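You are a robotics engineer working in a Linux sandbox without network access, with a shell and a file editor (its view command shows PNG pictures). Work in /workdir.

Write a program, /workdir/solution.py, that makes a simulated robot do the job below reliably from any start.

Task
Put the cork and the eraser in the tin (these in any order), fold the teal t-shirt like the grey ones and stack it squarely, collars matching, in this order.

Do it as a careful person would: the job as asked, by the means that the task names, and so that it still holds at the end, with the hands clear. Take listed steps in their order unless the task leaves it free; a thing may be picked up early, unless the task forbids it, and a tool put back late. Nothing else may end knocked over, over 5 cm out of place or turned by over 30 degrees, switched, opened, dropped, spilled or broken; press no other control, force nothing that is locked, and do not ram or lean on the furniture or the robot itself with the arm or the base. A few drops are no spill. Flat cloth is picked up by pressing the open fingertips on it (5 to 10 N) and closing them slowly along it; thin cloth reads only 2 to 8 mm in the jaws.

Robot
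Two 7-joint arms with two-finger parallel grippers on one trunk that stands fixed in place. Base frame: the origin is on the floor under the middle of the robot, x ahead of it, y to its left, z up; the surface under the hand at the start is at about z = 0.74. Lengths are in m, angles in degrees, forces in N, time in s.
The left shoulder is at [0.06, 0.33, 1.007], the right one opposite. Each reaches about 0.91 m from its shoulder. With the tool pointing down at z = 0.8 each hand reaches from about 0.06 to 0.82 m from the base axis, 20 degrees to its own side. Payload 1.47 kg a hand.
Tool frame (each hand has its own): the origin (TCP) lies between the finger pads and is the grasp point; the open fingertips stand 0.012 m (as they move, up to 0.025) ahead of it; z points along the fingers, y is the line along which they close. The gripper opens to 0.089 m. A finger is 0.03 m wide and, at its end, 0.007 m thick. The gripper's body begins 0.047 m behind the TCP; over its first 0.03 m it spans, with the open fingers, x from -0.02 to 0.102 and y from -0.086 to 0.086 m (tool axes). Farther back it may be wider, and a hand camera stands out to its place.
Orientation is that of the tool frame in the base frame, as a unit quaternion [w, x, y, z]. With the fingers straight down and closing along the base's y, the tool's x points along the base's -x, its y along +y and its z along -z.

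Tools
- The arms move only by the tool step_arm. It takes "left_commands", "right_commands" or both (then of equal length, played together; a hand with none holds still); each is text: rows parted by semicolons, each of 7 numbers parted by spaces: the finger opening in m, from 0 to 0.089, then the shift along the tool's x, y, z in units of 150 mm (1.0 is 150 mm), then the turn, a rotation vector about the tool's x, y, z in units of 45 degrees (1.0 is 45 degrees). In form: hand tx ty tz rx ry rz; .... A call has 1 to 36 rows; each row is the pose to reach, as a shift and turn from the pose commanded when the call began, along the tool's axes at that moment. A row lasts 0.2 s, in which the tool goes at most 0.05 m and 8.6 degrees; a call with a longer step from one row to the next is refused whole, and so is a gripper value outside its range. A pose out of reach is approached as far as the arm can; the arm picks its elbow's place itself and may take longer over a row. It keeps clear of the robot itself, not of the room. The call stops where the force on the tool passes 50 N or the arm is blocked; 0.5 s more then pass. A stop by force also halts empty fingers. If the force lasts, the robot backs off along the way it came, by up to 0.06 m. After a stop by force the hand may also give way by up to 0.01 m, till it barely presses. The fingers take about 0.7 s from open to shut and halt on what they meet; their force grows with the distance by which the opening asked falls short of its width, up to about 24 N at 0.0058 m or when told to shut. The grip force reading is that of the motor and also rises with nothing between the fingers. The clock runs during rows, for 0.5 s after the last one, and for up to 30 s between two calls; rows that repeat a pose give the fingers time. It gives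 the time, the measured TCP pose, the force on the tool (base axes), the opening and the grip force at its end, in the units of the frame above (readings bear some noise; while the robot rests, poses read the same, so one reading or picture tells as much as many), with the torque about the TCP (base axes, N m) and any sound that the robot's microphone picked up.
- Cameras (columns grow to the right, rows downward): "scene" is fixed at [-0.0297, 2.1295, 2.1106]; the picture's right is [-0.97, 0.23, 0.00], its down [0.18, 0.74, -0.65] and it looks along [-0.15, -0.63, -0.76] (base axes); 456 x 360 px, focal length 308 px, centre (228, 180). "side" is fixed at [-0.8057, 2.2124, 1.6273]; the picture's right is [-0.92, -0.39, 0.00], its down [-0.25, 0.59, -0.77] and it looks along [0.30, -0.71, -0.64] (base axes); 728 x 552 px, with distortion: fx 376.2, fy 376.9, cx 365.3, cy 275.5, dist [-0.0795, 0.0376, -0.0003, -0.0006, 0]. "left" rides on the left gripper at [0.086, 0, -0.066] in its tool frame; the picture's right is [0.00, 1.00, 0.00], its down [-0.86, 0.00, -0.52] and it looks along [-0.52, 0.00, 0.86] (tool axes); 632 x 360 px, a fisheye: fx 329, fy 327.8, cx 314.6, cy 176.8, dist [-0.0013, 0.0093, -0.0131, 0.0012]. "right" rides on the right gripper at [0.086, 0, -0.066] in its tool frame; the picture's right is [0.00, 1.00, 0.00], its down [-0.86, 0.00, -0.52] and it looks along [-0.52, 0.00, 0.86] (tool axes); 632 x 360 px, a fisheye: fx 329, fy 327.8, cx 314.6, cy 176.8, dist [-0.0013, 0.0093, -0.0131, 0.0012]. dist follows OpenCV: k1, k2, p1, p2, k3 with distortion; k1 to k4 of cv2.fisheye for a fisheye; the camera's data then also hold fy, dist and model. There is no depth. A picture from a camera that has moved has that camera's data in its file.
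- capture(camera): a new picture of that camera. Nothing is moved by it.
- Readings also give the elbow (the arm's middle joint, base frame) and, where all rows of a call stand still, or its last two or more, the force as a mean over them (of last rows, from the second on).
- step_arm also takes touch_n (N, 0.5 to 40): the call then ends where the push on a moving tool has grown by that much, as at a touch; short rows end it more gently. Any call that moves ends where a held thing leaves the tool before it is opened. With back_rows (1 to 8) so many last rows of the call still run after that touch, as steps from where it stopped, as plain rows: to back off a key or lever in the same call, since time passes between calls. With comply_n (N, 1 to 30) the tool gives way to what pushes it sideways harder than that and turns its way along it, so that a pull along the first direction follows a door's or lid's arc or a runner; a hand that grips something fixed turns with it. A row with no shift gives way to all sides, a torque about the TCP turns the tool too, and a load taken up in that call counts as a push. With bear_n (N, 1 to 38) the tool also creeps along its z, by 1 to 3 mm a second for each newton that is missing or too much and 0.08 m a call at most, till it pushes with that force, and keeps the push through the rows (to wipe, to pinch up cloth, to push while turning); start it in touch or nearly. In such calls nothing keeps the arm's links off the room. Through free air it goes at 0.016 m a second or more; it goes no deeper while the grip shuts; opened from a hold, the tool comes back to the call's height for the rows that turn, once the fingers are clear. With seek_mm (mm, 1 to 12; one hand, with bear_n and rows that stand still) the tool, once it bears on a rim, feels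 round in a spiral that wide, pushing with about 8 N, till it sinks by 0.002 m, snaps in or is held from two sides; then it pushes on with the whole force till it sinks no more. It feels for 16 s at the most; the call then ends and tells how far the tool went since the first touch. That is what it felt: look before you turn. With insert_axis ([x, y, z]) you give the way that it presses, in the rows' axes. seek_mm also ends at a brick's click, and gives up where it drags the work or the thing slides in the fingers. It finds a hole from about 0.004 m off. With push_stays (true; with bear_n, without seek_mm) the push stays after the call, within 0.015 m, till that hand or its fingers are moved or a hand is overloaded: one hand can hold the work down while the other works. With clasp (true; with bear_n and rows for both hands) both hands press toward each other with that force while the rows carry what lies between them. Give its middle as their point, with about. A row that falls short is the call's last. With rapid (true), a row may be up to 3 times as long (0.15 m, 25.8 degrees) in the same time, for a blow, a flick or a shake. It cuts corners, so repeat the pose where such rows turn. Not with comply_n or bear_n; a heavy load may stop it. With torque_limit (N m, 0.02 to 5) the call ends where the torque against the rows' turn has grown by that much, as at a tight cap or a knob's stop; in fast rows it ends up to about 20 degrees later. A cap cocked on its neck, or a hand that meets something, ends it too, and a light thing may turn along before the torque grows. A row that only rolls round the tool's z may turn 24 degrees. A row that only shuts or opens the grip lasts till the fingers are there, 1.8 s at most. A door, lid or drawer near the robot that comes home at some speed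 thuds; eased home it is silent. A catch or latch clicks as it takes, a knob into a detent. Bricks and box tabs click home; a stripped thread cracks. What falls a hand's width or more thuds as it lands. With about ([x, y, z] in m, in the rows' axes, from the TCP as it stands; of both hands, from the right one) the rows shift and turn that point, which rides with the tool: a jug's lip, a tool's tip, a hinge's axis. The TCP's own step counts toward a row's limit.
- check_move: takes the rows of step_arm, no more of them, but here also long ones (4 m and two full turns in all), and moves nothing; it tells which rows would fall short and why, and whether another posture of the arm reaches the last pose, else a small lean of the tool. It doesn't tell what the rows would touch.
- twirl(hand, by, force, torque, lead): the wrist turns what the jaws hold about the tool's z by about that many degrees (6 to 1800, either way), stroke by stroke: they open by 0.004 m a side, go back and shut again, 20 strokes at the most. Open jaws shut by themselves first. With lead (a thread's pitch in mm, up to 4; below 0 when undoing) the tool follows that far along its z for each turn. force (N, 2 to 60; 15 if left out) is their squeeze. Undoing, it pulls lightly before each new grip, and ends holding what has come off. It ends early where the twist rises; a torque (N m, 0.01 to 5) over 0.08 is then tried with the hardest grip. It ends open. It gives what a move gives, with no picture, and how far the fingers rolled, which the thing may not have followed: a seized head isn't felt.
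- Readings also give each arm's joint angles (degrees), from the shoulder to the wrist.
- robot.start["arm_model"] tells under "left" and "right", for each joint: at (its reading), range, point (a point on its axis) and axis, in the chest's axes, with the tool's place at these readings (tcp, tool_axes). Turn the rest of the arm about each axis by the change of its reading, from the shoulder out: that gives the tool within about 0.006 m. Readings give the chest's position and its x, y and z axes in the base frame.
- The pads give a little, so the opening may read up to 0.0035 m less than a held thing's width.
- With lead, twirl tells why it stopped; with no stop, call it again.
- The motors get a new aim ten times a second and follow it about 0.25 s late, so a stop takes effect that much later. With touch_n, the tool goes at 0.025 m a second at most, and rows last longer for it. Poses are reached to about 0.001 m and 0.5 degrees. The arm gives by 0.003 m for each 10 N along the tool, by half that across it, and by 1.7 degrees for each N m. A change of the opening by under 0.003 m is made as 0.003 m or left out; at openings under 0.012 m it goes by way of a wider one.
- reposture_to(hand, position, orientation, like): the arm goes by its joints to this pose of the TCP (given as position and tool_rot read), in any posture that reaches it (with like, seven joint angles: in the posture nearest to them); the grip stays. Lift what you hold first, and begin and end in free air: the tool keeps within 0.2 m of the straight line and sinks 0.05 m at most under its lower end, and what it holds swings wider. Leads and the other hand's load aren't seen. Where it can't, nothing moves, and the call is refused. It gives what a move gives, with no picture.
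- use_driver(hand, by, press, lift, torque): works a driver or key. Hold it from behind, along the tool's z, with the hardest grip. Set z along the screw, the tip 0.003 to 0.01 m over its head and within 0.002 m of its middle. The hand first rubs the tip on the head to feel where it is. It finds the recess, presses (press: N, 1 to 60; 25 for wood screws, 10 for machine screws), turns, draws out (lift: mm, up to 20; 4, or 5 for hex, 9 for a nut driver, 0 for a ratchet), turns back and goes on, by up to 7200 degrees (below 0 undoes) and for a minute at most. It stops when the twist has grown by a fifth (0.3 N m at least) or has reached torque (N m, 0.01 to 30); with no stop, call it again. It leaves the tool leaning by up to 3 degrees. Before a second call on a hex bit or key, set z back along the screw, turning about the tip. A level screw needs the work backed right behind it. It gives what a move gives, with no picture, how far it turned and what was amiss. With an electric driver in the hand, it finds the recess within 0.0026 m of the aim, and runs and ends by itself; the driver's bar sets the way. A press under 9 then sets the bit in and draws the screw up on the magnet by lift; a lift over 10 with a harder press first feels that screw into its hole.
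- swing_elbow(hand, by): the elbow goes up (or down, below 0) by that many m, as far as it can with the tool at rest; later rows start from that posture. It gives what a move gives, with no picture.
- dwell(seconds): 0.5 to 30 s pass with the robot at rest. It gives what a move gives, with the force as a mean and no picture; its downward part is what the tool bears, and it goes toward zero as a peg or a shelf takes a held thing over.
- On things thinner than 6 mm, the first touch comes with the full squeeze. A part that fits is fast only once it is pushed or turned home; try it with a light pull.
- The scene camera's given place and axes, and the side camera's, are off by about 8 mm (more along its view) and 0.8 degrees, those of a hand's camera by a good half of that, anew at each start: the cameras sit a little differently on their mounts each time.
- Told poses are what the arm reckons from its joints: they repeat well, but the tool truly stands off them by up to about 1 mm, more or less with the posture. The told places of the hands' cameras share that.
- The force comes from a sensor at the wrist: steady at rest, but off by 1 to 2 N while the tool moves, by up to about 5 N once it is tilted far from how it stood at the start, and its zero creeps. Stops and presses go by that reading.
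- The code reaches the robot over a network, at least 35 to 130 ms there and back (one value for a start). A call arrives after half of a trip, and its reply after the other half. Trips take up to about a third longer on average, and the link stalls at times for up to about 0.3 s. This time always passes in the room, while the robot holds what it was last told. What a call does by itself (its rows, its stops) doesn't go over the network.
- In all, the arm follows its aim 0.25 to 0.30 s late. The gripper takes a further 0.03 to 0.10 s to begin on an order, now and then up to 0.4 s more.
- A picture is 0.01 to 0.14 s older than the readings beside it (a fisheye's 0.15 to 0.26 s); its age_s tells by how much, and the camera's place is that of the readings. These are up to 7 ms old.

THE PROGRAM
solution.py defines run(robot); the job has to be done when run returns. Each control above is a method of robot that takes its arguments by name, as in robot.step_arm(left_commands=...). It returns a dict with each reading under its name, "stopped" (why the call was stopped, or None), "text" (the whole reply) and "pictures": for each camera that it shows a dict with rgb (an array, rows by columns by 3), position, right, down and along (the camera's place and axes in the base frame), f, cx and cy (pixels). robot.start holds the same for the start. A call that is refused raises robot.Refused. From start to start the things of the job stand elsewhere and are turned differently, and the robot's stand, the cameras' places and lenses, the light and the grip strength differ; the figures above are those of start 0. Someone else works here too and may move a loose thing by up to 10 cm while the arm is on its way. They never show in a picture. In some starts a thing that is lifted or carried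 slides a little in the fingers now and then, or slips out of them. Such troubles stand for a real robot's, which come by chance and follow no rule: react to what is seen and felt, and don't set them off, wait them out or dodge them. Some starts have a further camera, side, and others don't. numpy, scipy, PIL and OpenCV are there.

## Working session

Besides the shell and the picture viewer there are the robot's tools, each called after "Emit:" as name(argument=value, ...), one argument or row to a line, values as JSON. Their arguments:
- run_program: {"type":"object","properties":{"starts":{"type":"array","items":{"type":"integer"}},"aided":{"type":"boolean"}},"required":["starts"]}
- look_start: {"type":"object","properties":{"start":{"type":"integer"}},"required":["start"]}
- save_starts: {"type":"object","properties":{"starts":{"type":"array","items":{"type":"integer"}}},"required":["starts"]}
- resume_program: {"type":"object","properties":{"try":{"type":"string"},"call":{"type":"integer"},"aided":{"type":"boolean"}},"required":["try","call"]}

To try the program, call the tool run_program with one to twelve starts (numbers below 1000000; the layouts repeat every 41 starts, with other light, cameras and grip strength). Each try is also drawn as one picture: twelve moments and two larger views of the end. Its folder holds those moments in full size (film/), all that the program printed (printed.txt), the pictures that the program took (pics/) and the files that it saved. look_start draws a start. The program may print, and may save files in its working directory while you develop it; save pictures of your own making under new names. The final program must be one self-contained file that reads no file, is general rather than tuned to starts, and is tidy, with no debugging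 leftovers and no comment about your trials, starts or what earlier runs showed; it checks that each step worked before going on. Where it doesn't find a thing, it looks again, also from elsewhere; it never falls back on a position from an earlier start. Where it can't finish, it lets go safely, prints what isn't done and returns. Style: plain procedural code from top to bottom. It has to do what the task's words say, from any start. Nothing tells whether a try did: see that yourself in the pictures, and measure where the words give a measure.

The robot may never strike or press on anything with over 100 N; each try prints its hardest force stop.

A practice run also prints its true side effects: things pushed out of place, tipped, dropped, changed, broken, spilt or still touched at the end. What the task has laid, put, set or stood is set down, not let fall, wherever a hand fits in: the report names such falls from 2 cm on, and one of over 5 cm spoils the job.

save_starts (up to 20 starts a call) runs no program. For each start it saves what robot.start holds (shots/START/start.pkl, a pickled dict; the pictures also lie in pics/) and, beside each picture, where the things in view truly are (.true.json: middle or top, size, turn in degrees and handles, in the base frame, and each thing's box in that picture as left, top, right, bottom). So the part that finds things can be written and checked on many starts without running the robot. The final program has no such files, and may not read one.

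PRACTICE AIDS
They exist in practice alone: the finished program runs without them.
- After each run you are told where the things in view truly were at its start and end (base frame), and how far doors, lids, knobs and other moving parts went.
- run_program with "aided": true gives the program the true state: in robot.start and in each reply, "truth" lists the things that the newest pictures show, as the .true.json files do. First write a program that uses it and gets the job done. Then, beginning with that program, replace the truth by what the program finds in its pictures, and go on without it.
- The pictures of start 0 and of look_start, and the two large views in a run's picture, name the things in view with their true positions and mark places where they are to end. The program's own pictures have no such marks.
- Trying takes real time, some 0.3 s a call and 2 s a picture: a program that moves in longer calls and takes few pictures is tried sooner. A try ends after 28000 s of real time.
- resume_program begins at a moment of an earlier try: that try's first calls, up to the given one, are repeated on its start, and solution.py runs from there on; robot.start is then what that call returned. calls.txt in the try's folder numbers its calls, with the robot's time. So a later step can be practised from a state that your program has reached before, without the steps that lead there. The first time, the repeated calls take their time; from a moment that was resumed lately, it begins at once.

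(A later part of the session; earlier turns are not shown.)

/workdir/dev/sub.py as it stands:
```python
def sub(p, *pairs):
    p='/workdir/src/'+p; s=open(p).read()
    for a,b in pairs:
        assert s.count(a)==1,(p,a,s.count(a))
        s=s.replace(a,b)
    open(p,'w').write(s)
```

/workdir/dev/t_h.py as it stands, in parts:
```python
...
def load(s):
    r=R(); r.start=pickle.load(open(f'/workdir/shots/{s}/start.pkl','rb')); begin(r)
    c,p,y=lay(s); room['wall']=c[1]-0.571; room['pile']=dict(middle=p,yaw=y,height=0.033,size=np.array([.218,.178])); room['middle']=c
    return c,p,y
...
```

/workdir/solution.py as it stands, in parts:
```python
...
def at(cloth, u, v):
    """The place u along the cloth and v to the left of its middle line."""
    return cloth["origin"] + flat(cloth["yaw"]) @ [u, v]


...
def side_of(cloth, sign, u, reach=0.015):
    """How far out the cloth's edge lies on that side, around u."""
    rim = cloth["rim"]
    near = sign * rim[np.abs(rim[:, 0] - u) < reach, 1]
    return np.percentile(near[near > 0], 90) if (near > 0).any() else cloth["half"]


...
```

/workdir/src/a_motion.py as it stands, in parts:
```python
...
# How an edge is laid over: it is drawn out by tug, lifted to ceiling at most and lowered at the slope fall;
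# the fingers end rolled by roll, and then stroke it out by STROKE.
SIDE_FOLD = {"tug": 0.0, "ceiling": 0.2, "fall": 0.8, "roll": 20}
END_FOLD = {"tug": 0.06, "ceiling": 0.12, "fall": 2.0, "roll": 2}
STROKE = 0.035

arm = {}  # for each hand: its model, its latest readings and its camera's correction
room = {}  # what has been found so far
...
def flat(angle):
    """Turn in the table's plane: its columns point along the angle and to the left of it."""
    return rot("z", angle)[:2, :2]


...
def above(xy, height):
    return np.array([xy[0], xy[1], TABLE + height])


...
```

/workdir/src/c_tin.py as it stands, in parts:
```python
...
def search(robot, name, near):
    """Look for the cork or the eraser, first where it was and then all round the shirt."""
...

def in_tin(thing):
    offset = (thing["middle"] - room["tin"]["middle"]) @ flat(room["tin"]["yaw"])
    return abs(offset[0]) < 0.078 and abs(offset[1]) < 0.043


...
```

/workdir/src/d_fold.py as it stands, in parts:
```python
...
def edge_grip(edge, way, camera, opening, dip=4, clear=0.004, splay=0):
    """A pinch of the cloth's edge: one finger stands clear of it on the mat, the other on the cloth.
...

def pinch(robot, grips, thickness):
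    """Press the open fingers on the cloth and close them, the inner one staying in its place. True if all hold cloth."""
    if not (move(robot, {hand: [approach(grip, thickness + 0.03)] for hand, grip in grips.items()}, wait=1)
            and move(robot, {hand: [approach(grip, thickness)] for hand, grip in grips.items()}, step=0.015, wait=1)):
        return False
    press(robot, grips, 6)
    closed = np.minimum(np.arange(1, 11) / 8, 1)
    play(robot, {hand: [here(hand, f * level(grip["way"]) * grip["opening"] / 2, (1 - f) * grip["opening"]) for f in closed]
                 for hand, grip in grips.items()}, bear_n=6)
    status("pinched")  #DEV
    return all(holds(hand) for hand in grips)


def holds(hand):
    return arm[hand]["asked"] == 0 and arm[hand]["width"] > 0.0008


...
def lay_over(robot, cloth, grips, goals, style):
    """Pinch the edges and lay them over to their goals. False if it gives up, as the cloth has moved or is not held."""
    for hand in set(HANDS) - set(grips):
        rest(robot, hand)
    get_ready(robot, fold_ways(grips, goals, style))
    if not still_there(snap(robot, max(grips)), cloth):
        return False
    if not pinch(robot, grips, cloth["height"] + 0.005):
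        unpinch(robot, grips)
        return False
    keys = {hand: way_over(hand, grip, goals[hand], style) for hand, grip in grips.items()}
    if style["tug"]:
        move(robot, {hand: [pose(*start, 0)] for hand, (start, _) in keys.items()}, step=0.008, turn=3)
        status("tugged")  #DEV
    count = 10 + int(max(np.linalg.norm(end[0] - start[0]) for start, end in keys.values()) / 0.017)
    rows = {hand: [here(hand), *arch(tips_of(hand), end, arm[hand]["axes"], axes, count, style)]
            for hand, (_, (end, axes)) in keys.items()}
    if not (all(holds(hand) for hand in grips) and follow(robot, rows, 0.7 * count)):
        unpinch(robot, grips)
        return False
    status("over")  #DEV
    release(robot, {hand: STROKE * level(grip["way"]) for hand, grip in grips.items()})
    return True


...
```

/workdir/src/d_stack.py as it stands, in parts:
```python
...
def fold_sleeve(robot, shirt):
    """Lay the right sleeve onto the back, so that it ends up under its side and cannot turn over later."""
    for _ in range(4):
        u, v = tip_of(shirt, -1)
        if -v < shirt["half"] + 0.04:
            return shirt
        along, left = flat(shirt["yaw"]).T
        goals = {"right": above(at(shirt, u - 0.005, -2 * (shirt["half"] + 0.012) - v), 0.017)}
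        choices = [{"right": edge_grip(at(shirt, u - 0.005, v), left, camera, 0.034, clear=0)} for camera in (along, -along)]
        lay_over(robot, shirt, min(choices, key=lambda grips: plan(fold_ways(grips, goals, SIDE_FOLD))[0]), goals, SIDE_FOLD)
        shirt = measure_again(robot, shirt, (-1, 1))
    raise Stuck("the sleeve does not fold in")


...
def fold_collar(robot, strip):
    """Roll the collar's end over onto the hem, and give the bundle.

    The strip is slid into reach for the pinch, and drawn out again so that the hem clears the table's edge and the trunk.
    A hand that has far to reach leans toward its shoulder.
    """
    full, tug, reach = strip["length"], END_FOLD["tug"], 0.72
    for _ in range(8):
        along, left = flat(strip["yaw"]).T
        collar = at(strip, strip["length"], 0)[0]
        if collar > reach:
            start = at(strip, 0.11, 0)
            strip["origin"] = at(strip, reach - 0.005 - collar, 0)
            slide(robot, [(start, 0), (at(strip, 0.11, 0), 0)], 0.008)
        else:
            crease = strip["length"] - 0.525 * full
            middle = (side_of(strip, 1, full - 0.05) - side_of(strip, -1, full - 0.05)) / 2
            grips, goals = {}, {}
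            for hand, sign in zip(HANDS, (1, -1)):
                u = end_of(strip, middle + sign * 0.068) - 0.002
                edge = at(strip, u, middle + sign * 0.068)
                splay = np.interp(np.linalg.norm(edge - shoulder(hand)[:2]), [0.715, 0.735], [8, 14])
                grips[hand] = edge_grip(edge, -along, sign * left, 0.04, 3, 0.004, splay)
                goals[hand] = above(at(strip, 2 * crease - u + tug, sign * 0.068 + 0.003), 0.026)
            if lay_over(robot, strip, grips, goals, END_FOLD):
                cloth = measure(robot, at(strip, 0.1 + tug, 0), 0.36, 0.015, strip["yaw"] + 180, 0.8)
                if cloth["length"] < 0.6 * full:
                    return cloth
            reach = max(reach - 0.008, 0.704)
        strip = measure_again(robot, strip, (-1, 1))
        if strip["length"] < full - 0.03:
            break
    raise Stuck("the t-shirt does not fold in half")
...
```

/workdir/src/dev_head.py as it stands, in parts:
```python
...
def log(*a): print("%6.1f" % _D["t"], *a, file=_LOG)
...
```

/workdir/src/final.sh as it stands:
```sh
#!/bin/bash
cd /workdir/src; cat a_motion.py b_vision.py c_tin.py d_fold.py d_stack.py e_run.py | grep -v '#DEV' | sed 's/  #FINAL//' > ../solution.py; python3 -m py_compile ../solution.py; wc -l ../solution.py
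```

View /workdir/dev/m.jpg

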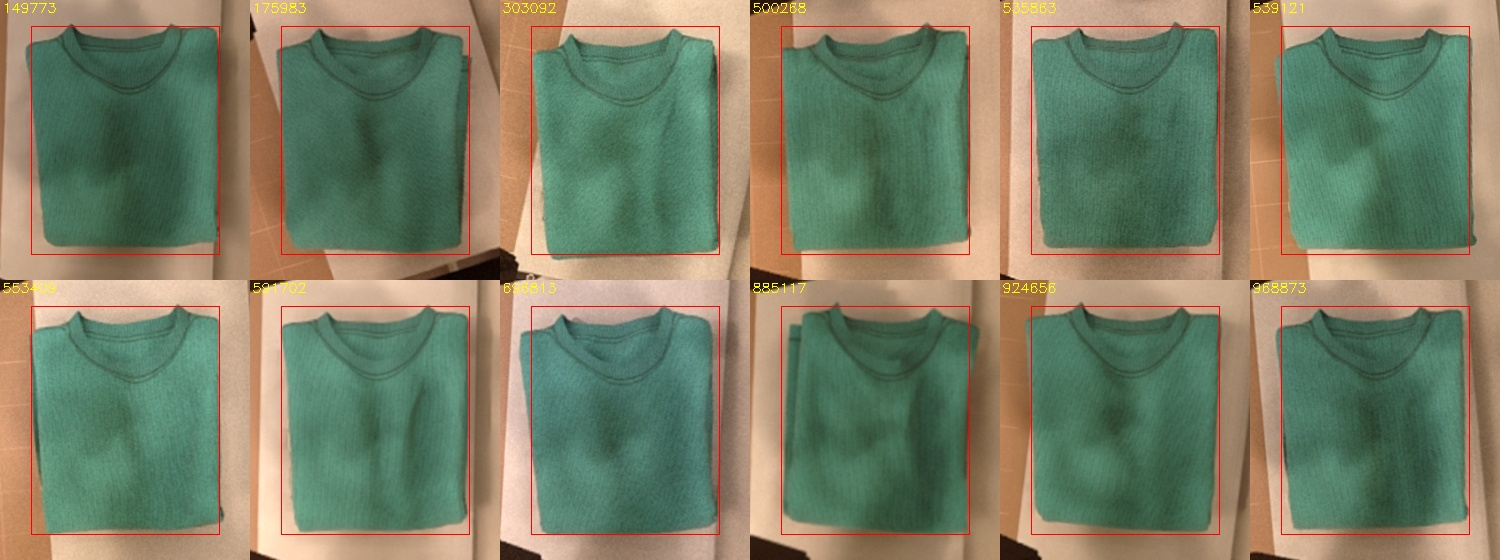

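View /workdir/dev/m2.jpg

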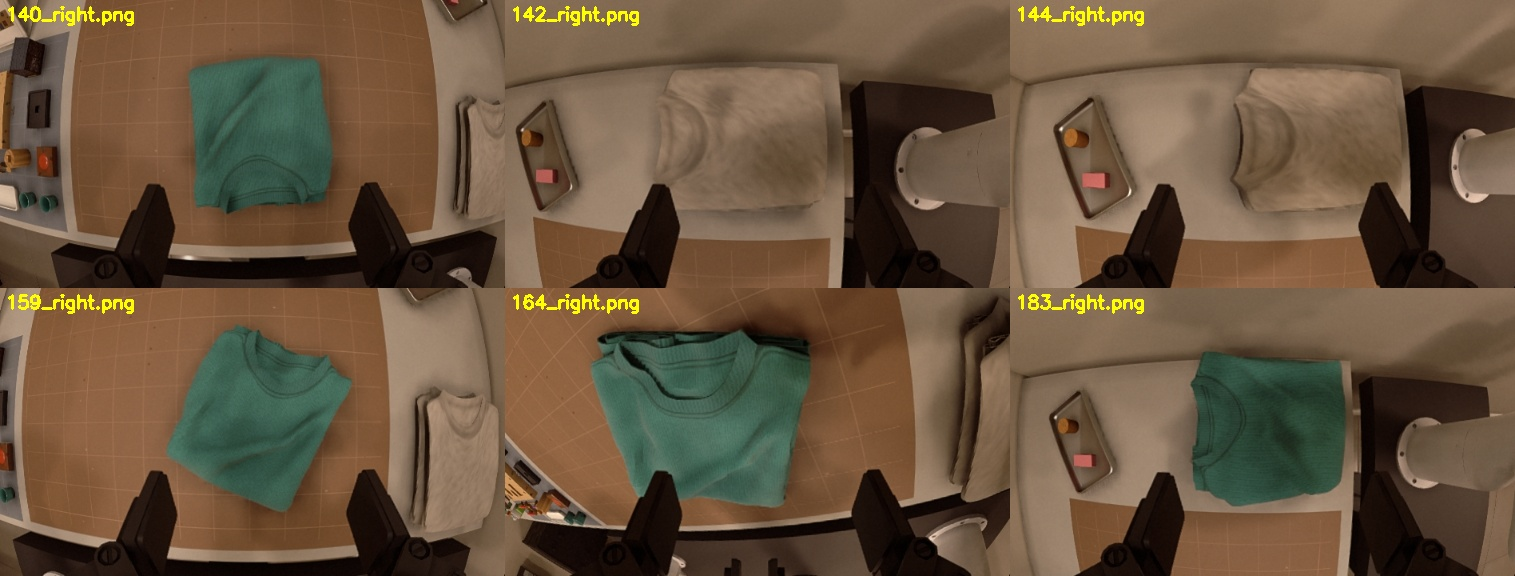

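```bash
cd /workdir/dev; python3 - <<'E'
import glob,cv2,numpy as np
A=sorted(glob.glob('/workdir/runs/074_start786201/pics/*_right.png'))[-11:-5]
B=sorted(glob.glob('/workdir/runs/079_start500268/pics/*_right.png'))[16:19]
ims=[]
for f in A+B:
    im=cv2.imread(f)[:,66:566].copy(); cv2.putText(im,f.split('start')[1][:6]+' '+f.split('/')[-1],(5,20),0,0.6,(0,255,255),2); ims.append(im)
cv2.imwrite('m2.jpg',np.vstack([np.hstack(ims[i:i+3]) for i in range(0,9,3)]))
E
sed -n 95,122p ../runs/074_start786201/calls.txt | tr '\n' ';'; echo; cat > t_m6.py <<'E'
import glob,json,numpy as np
L={}
for f in glob.glob('/workdir/shots/*/pics/*.true.json'):
    d=L.setdefault(int(f.split('/')[3])%41,{})
    for t in json.load(open(f))['things']:
        if t['name']=='tin': d['tin']=t
        if t['name'].startswith('teal'): d['teal']=t
out=[]
for l,d in L.items():
    c=np.array(d['teal']['centre'][:2]); tip=c+[0.1,-0.26]; t=d['tin']; m=np.array(t.get('centre',t.get('top'))[:2]); a=np.radians(t['yaw']); R=np.array([[np.cos(a),-np.sin(a)],[np.sin(a),np.cos(a)]])
    o=np.abs((tip-m)@R)-[0.083,0.05]; out.append((round(np.linalg.norm(np.maximum(o,0)),3),l,c.round(3).tolist(),(m-tip).round(3).tolist(),t['yaw']))
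for o in sorted(out)[:8]: print(o)
print(d['tin'])
import collections; print(collections.Counter(str(o[2]) for o in out))
E
python3 t_m6.py
```

```text
95 179.5 s step_arm;96 179.6 s capture;97 182.2 s reposture_to;98 186.2 s reposture_to;99 186.3 s capture;100 187.6 s step_arm;101 189.1 s step_arm;102 191.0 s step_arm;103 193.6 s step_arm;104 195.9 s step_arm;105 203.0 s step_arm;106 204.8 s step_arm;107 206.0 s step_arm;108 207.3 s step_arm;109 208.4 s step_arm;110 212.6 s reposture_to;111 214.6 s reposture_to;112 216.1 s step_arm;113 216.2 s capture;114 218.3 s reposture_to;115 218.4 s capture;116 220.0 s reposture_to;117 220.1 s capture;118 228.0 s reposture_to;119 229.3 s step_arm;120 231.1 s step_arm;121 233.0 s step_arm;122 234.8 s step_arm;
(np.float64(0.007), 27, [0.571, 0.02], [0.052, -0.09], -90.0)
(np.float64(0.024), 39, [0.471, 0.07], [0.07, -0.097], -81.0)
(np.float64(0.03), 11, [0.471, 0.07], [0.081, -0.068], -89.0)
(np.float64(0.04), 5, [0.521, 0.02], [0.084, -0.107], -80.0)
(np.float64(0.041), 2, [0.521, 0.02], [0.074, -0.112], -79.0)
(np.float64(0.048), 30, [0.471, 0.07], [0.076, -0.105], -103.0)
(np.float64(0.058), 0, [0.521, 0.02], [0.133, -0.076], -68.0)
(np.float64(0.061), 35, [0.471, -0.03], [0.093, -0.12], -96.0)
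{'name': 'tin', 'top': [0.746, -0.298, 0.744], 'size': [0.162, 0.092], 'yaw': -94.0}
Counter({'[0.471, 0.07]': 16, '[0.521, 0.02]': 11, '[0.521, 0.07]': 7, '[0.471, -0.03]': 2, '[0.571, 0.02]': 2, '[0.471, 0.02]': 2, '[0.571, 0.07]': 1})
```

View /workdir/dev/m2.jpg

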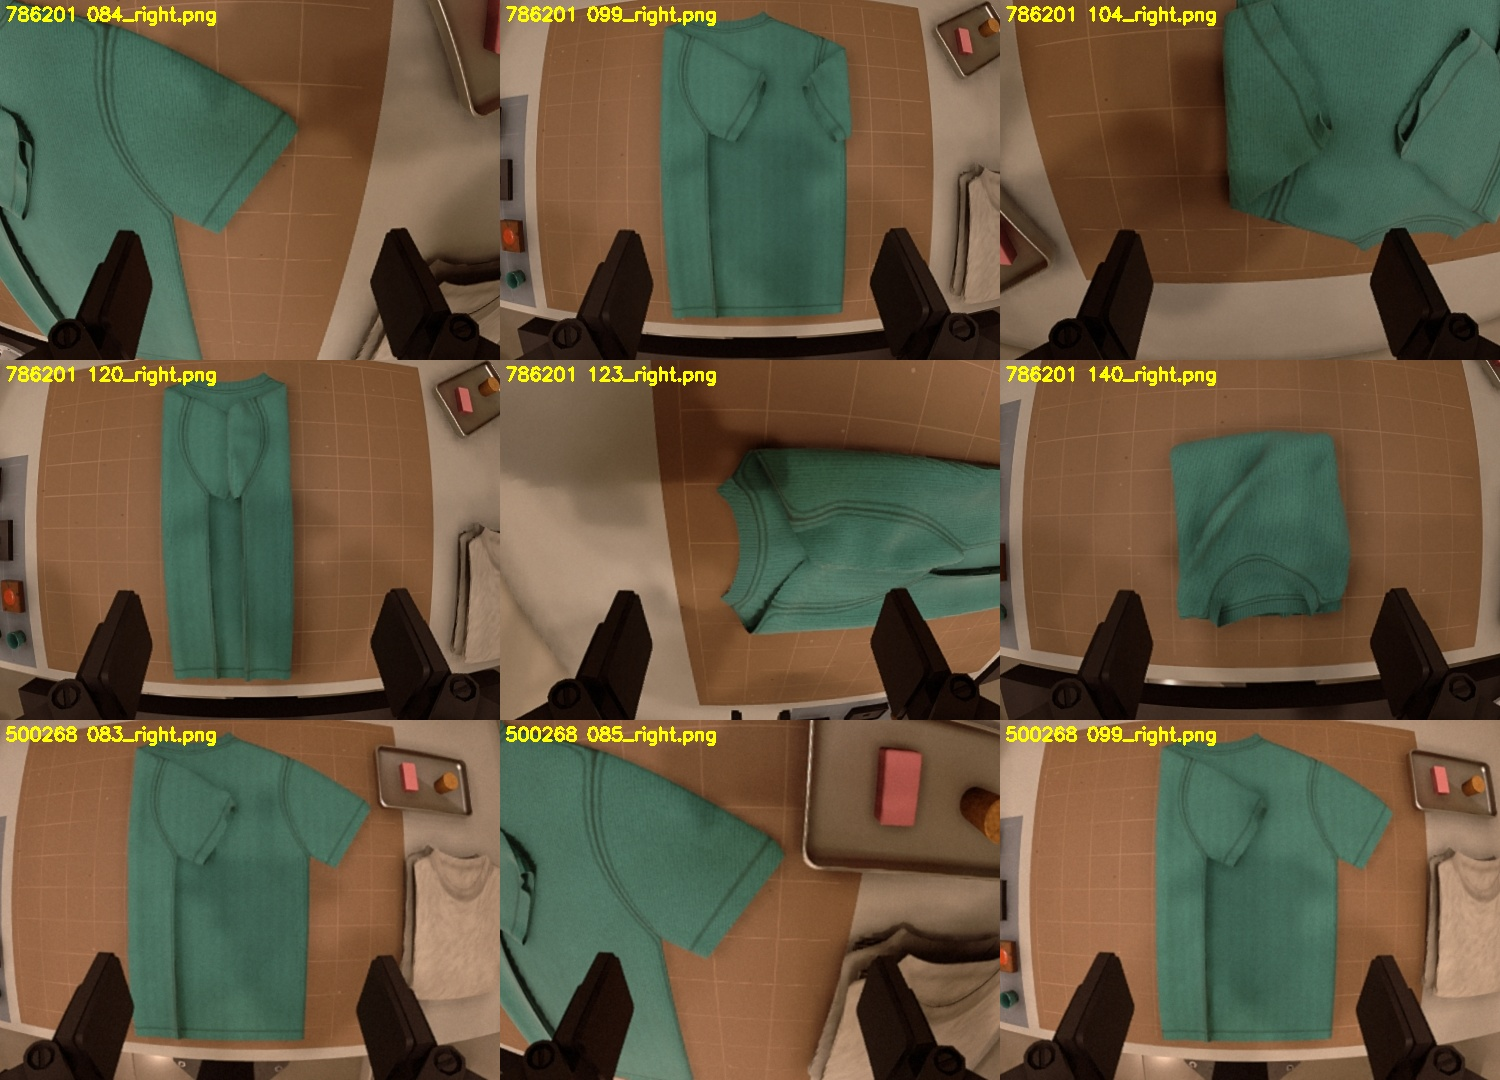

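```bash
cd /workdir/dev; cat > t_m7.py <<'E'
import glob,re,numpy as np
rows=[]
for f in sorted(glob.glob('/workdir/runs/0[5-9]*/log.txt')):
    L=open(f).read().split('\n')
    for i,l in enumerate(L):
        if ' tugged ' in l:
            w=lambda l:[float(x)*1000 for x in re.findall(r'w=(\S+)',l)]
            z=lambda l:[float(x.split()[2])*1000 for x in re.findall(r'tip=\[(.*?)\]',l)]
            ov=[x for x in L[i:i+4] if ' over ' in x]; j=[k for k in range(i,len(L)) if re.match(r' *\S+ cloth ',L[k])]
            if not ov or not j: continue
            k=j[0]; ln=float(re.search(r'len (\S+)',L[k]).group(1)); a=[np.array(x.replace('.','').split(),float) for x in re.findall(r'\[(.*?)\]',L[k+1])]
            e=np.array(re.findall(r'\[(.*?)\]',L[k+2])[0].replace('.','').split(),float)
            pre=[x for x in L[:i] if re.match(r' *\S+ cloth ',x)][-1]; half=float(pre.split('half')[1])
            rows.append((min(w(ov[0])),f.split('/')[3],w(L[i-1]),w(l),w(ov[0]),'z',np.round(z(L[i-1]),1),'len %.0f'%(1000*ln),'grow %.0f'%(a[0].max()+a[1].max()-2000*half),'skew %.0f'%(e[1:3].max()-e[6:8].max())))
print(len(rows)); rows.sort(key=lambda r:r[0])
for r in rows[:22]: print(*r[1:])
print('...')
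for r in sorted(rows,key=lambda r:-float(r[-2][5:]))[:8]: print(*r[1:])
print(np.percentile([r[0] for r in rows],[5,25,50,75]))
E
python3 t_m7.py
```

```text
Traceback (most recent call last):
  File "/workdir/dev/t_m7.py", line 13, in <module>
    pre=[x for x in L[:i] if re.match(r' *\S+ cloth ',x)][-1]; half=float(pre.split('half')[1])
        ~~~~~~~~~~~~~~~~~~~~~~~~~~~~~~~~~~~~~~~~~~~~~~~~~^^^^
IndexError: list index out of range
```

```bash
cd /workdir/dev; sed -i "s/pre=\[x for x in L\[:i\] if re.match(r' \*\\\\S+ cloth ',x)\]\[-1\]/pre=(['half 0.089']+[x for x in L[:i] if re.match(r' *\\\\S+ cloth ',x)])[-1]/" t_m7.py; python3 t_m7.py | sed 's/\([0-9]\.[0-9]\)[0-9]\{6,\}/\1/g'
```

```text
66
060_start835092 [2.8, 4.0] [2.8, 3.6] [0.0, 3.6] z [5.4 4.5] len 214 grow 9 skew 3
050_start6184 [2.5, 4.7] [2.2, 1.4] [2.2, 1.4] z [4.7 4.3] len 220 grow 22 skew -4
051_start633761 [6.8, 5.3] [5.8, 1.9] [5.8, 1.5] z [5.8 4.7] len 219 grow 10 skew 8
063_start457971 [1.5, 4.1] [1.5, 3.7] [1.5, 3.0] z [4.8 5.1] len 212 grow 24 skew 1
063_start634547 [2.3, 1.5] [2.3, 1.5] [2.3, 1.5] z [5.2 5.4] len 216 grow 7 skew -2
075_start780506 [6.8, 1.6] [6.4, 1.6] [4.0, 1.6] z [4.9 5.4] len 218 grow 9 skew 5
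071_start26 [6.1, 1.7] [4.1, 1.7] [3.2, 1.7] z [5.5 4.5] len 222 grow 7 skew -6
079_start553409 [1.7, 3.6] [1.7, 3.1] [1.7, 3.1] z [5.2 5.6] len 218 grow 8 skew 3
050_start6183 [6.5, 5.6] [3.6, 1.9] [3.6, 1.9] z [4.7 5. ] len 215 grow 5 skew 4
058_start604671 [1.9, 5.1] [1.9, 4.8] [1.9, 1.9] z [2.7 5.1] len 218 grow 6 skew 4
063_start646220 [1.9, 5.6] [1.9, 3.0] [1.9, 3.0] z [4.8 5.5] len 217 grow 7 skew 0
079_start924656 [4.0, 4.7] [1.9, 2.5] [1.9, 2.5] z [4.9 5.4] len 222 grow 6 skew -3
051_start47162 [2.0, 3.2] [2.0, 3.2] [2.0, 3.2] z [4.8 5.3] len 222 grow 0 skew -3
051_start884179 [2.0, 5.6] [2.0, 5.2] [2.0, 4.8] z [5.2 4.7] len 217 grow 8 skew 0
058_start192675 [2.0, 4.8] [2.0, 4.0] [2.0, 2.4] z [6.6 5.2] len 220 grow 4 skew 7
058_start753195 [2.0, 5.2] [2.0, 2.8] [2.0, 2.8] z [5.1 4.2] len 216 grow 3 skew -3
058_start835092 [2.0, 4.0] [2.0, 3.6] [2.0, 3.6] z [5.5 4.4] len 218 grow 3 skew 5
061_start835092 [2.8, 4.4] [2.0, 3.6] [2.0, 3.6] z [5.6 4.5] len 205 grow 6 skew 2
063_start260019 [2.0, 5.3] [2.0, 4.8] [2.0, 4.5] z [5. 5.] len 219 grow 7 skew 1
063_start454268 [2.0, 6.0] [2.0, 2.7] [2.0, 2.7] z [4.9 5.4] len 213 grow 8 skew -5
063_start894086 [2.9, 4.8] [2.0, 4.0] [2.0, 4.0] z [5.7 4.6] len 219 grow 7 skew 8
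070_start34 [2.0, 5.8] [2.0, 2.9] [2.0, 2.9] z [4.8 4.8] len 220 grow 7 skew 2
...
063_start457971 [1.5, 4.1] [1.5, 3.7] [1.5, 3.0] z [4.8 5.1] len 212 grow 24 skew 1
050_start6184 [2.5, 4.7] [2.2, 1.4] [2.2, 1.4] z [4.7 4.3] len 220 grow 22 skew -4
050_start6189 [4.8, 2.8] [2.4, 2.8] [2.4, 2.8] z [5.1 5.6] len 221 grow 12 skew -5
075_start624766 [2.0, 2.0] [2.0, 2.0] [2.0, 2.0] z [5.3 5.2] len 221 grow 11 skew 10
051_start633761 [6.8, 5.3] [5.8, 1.9] [5.8, 1.5] z [5.8 4.7] len 219 grow 10 skew 8
063_start140591 [1.4, 5.8] [2.2, 2.9] [2.2, 2.9] z [3.5 5.4] len 222 grow 10 skew 7
051_start935797 [6.8, 6.5] [6.1, 2.7] [6.1, 2.7] z [5.1 4.5] len 212 grow 10 skew 5
060_start835092 [2.8, 4.0] [2.8, 3.6] [0.0, 3.6] z [5.4 4.5] len 214 grow 9 skew 3
[1.5 2.  2.1 2.7]
```

```bash
cd /workdir/dev; python3 - <<'E'
from sub import sub
sub('a_motion.py',
('''# the fingers end rolled by roll, and then stroke it out by STROKE.
SIDE_FOLD = {"tug": 0.0, "ceiling": 0.2, "fall": 0.8, "roll": 20}
END_FOLD = {"tug": 0.06, "ceiling": 0.12, "fall": 2.0, "roll": 2}
''','''# the fingers end rolled by roll, and then stroke it out by STROKE. A pinch thinner than least lacks some of the layers.
SIDE_FOLD = {"tug": 0.0, "ceiling": 0.2, "fall": 0.8, "roll": 20, "least": 0.0008}
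END_FOLD = {"tug": 0.06, "ceiling": 0.12, "fall": 2.0, "roll": 2, "least": 0.0018}
'''))
sub('d_fold.py',
('def pinch(robot, grips, thickness):','def pinch(robot, grips, thickness, least=0.0008):'),
('''    return all(holds(hand) for hand in grips)
''','''    return all(holds(hand, least) for hand in grips)
'''),
('''def holds(hand):
    return arm[hand]["asked"] == 0 and arm[hand]["width"] > 0.0008''','''def holds(hand, least=0.0008):
    return arm[hand]["asked"] == 0 and arm[hand]["width"] > least'''),
('cloth["height"] + 0.005):','cloth["height"] + 0.005, style["least"]):'),
('all(holds(hand) for hand in grips) and follow','all(holds(hand, style["least"]) for hand in grips) and follow'))
sub('d_stack.py',
('''    for _ in range(8):
        along, left''','''    for attempt in range(9):
        along, left'''),
('if lay_over(robot, strip, grips, goals, END_FOLD):','if lay_over(robot, strip, grips, goals, END_FOLD if attempt < 4 else dict(END_FOLD, least=0.0008)):'),
('''cannot turn over later."""
''','''cannot turn over later.

    It is pinched at its tip, or further down its cuff where the tin is in the way.
    """
'''),
('''        along, left = flat(shirt["yaw"]).T
        goals = {"right": above(at(shirt, u - 0.005, -2 * (shirt["half"] + 0.012) - v), 0.017)}
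        choices = [{"right": edge_grip(at(shirt, u - 0.005, v), left, camera, 0.034, clear=0)} for camera in (along, -along)]
''','''        cuff = [(u - 0.005, v)] + [(u - back - 0.005, -side_of(shirt, -1, u - back, 0.003)) for back in (0.01, 0.02, 0.03)]
        u, v = max(cuff, key=lambda place: min(np.linalg.norm(np.maximum(beyond_tin(at(shirt, *place)), 0)), 0.03))
        along, left = flat(shirt["yaw"]).T
        goals = {"right": above(at(shirt, u, -2 * (shirt["half"] + 0.012) - v), 0.017)}
        choices = [{"right": edge_grip(at(shirt, u, v), left, camera, 0.034, clear=0)} for camera in (along, -along)]
'''))
sub('c_tin.py',
('''def in_tin(thing):
    offset = (thing["middle"] - room["tin"]["middle"]) @ flat(room["tin"]["yaw"])
    return abs(offset[0]) < 0.078 and abs(offset[1]) < 0.043
''','''def beyond_tin(xy):
    """How far the place lies outside the tin's ends and outside its sides."""
    return np.abs((xy - room["tin"]["middle"]) @ flat(room["tin"]["yaw"])) - [0.081, 0.046]


def in_tin(thing):
    return beyond_tin(thing["middle"]).max() < -0.003
'''))
E
../src/final.sh; awk 'length>128' ../solution.py; ../src/mk.sh; python3 - <<'E'
import glob,random
used={int(d.split('start')[1]) for d in glob.glob('/workdir/runs/*start*')}
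random.seed(7)
print([random.randrange(2500,24000)*41+l for l in (27,39,11,17)], [n%41 for n in (633446, 107496, 335327, 497803, 153051,786201)])
E
```

```text
1349 ../solution.py
[537578, 305202, 632928, 977006] [37, 35, 29, 22, 39, 26]
```

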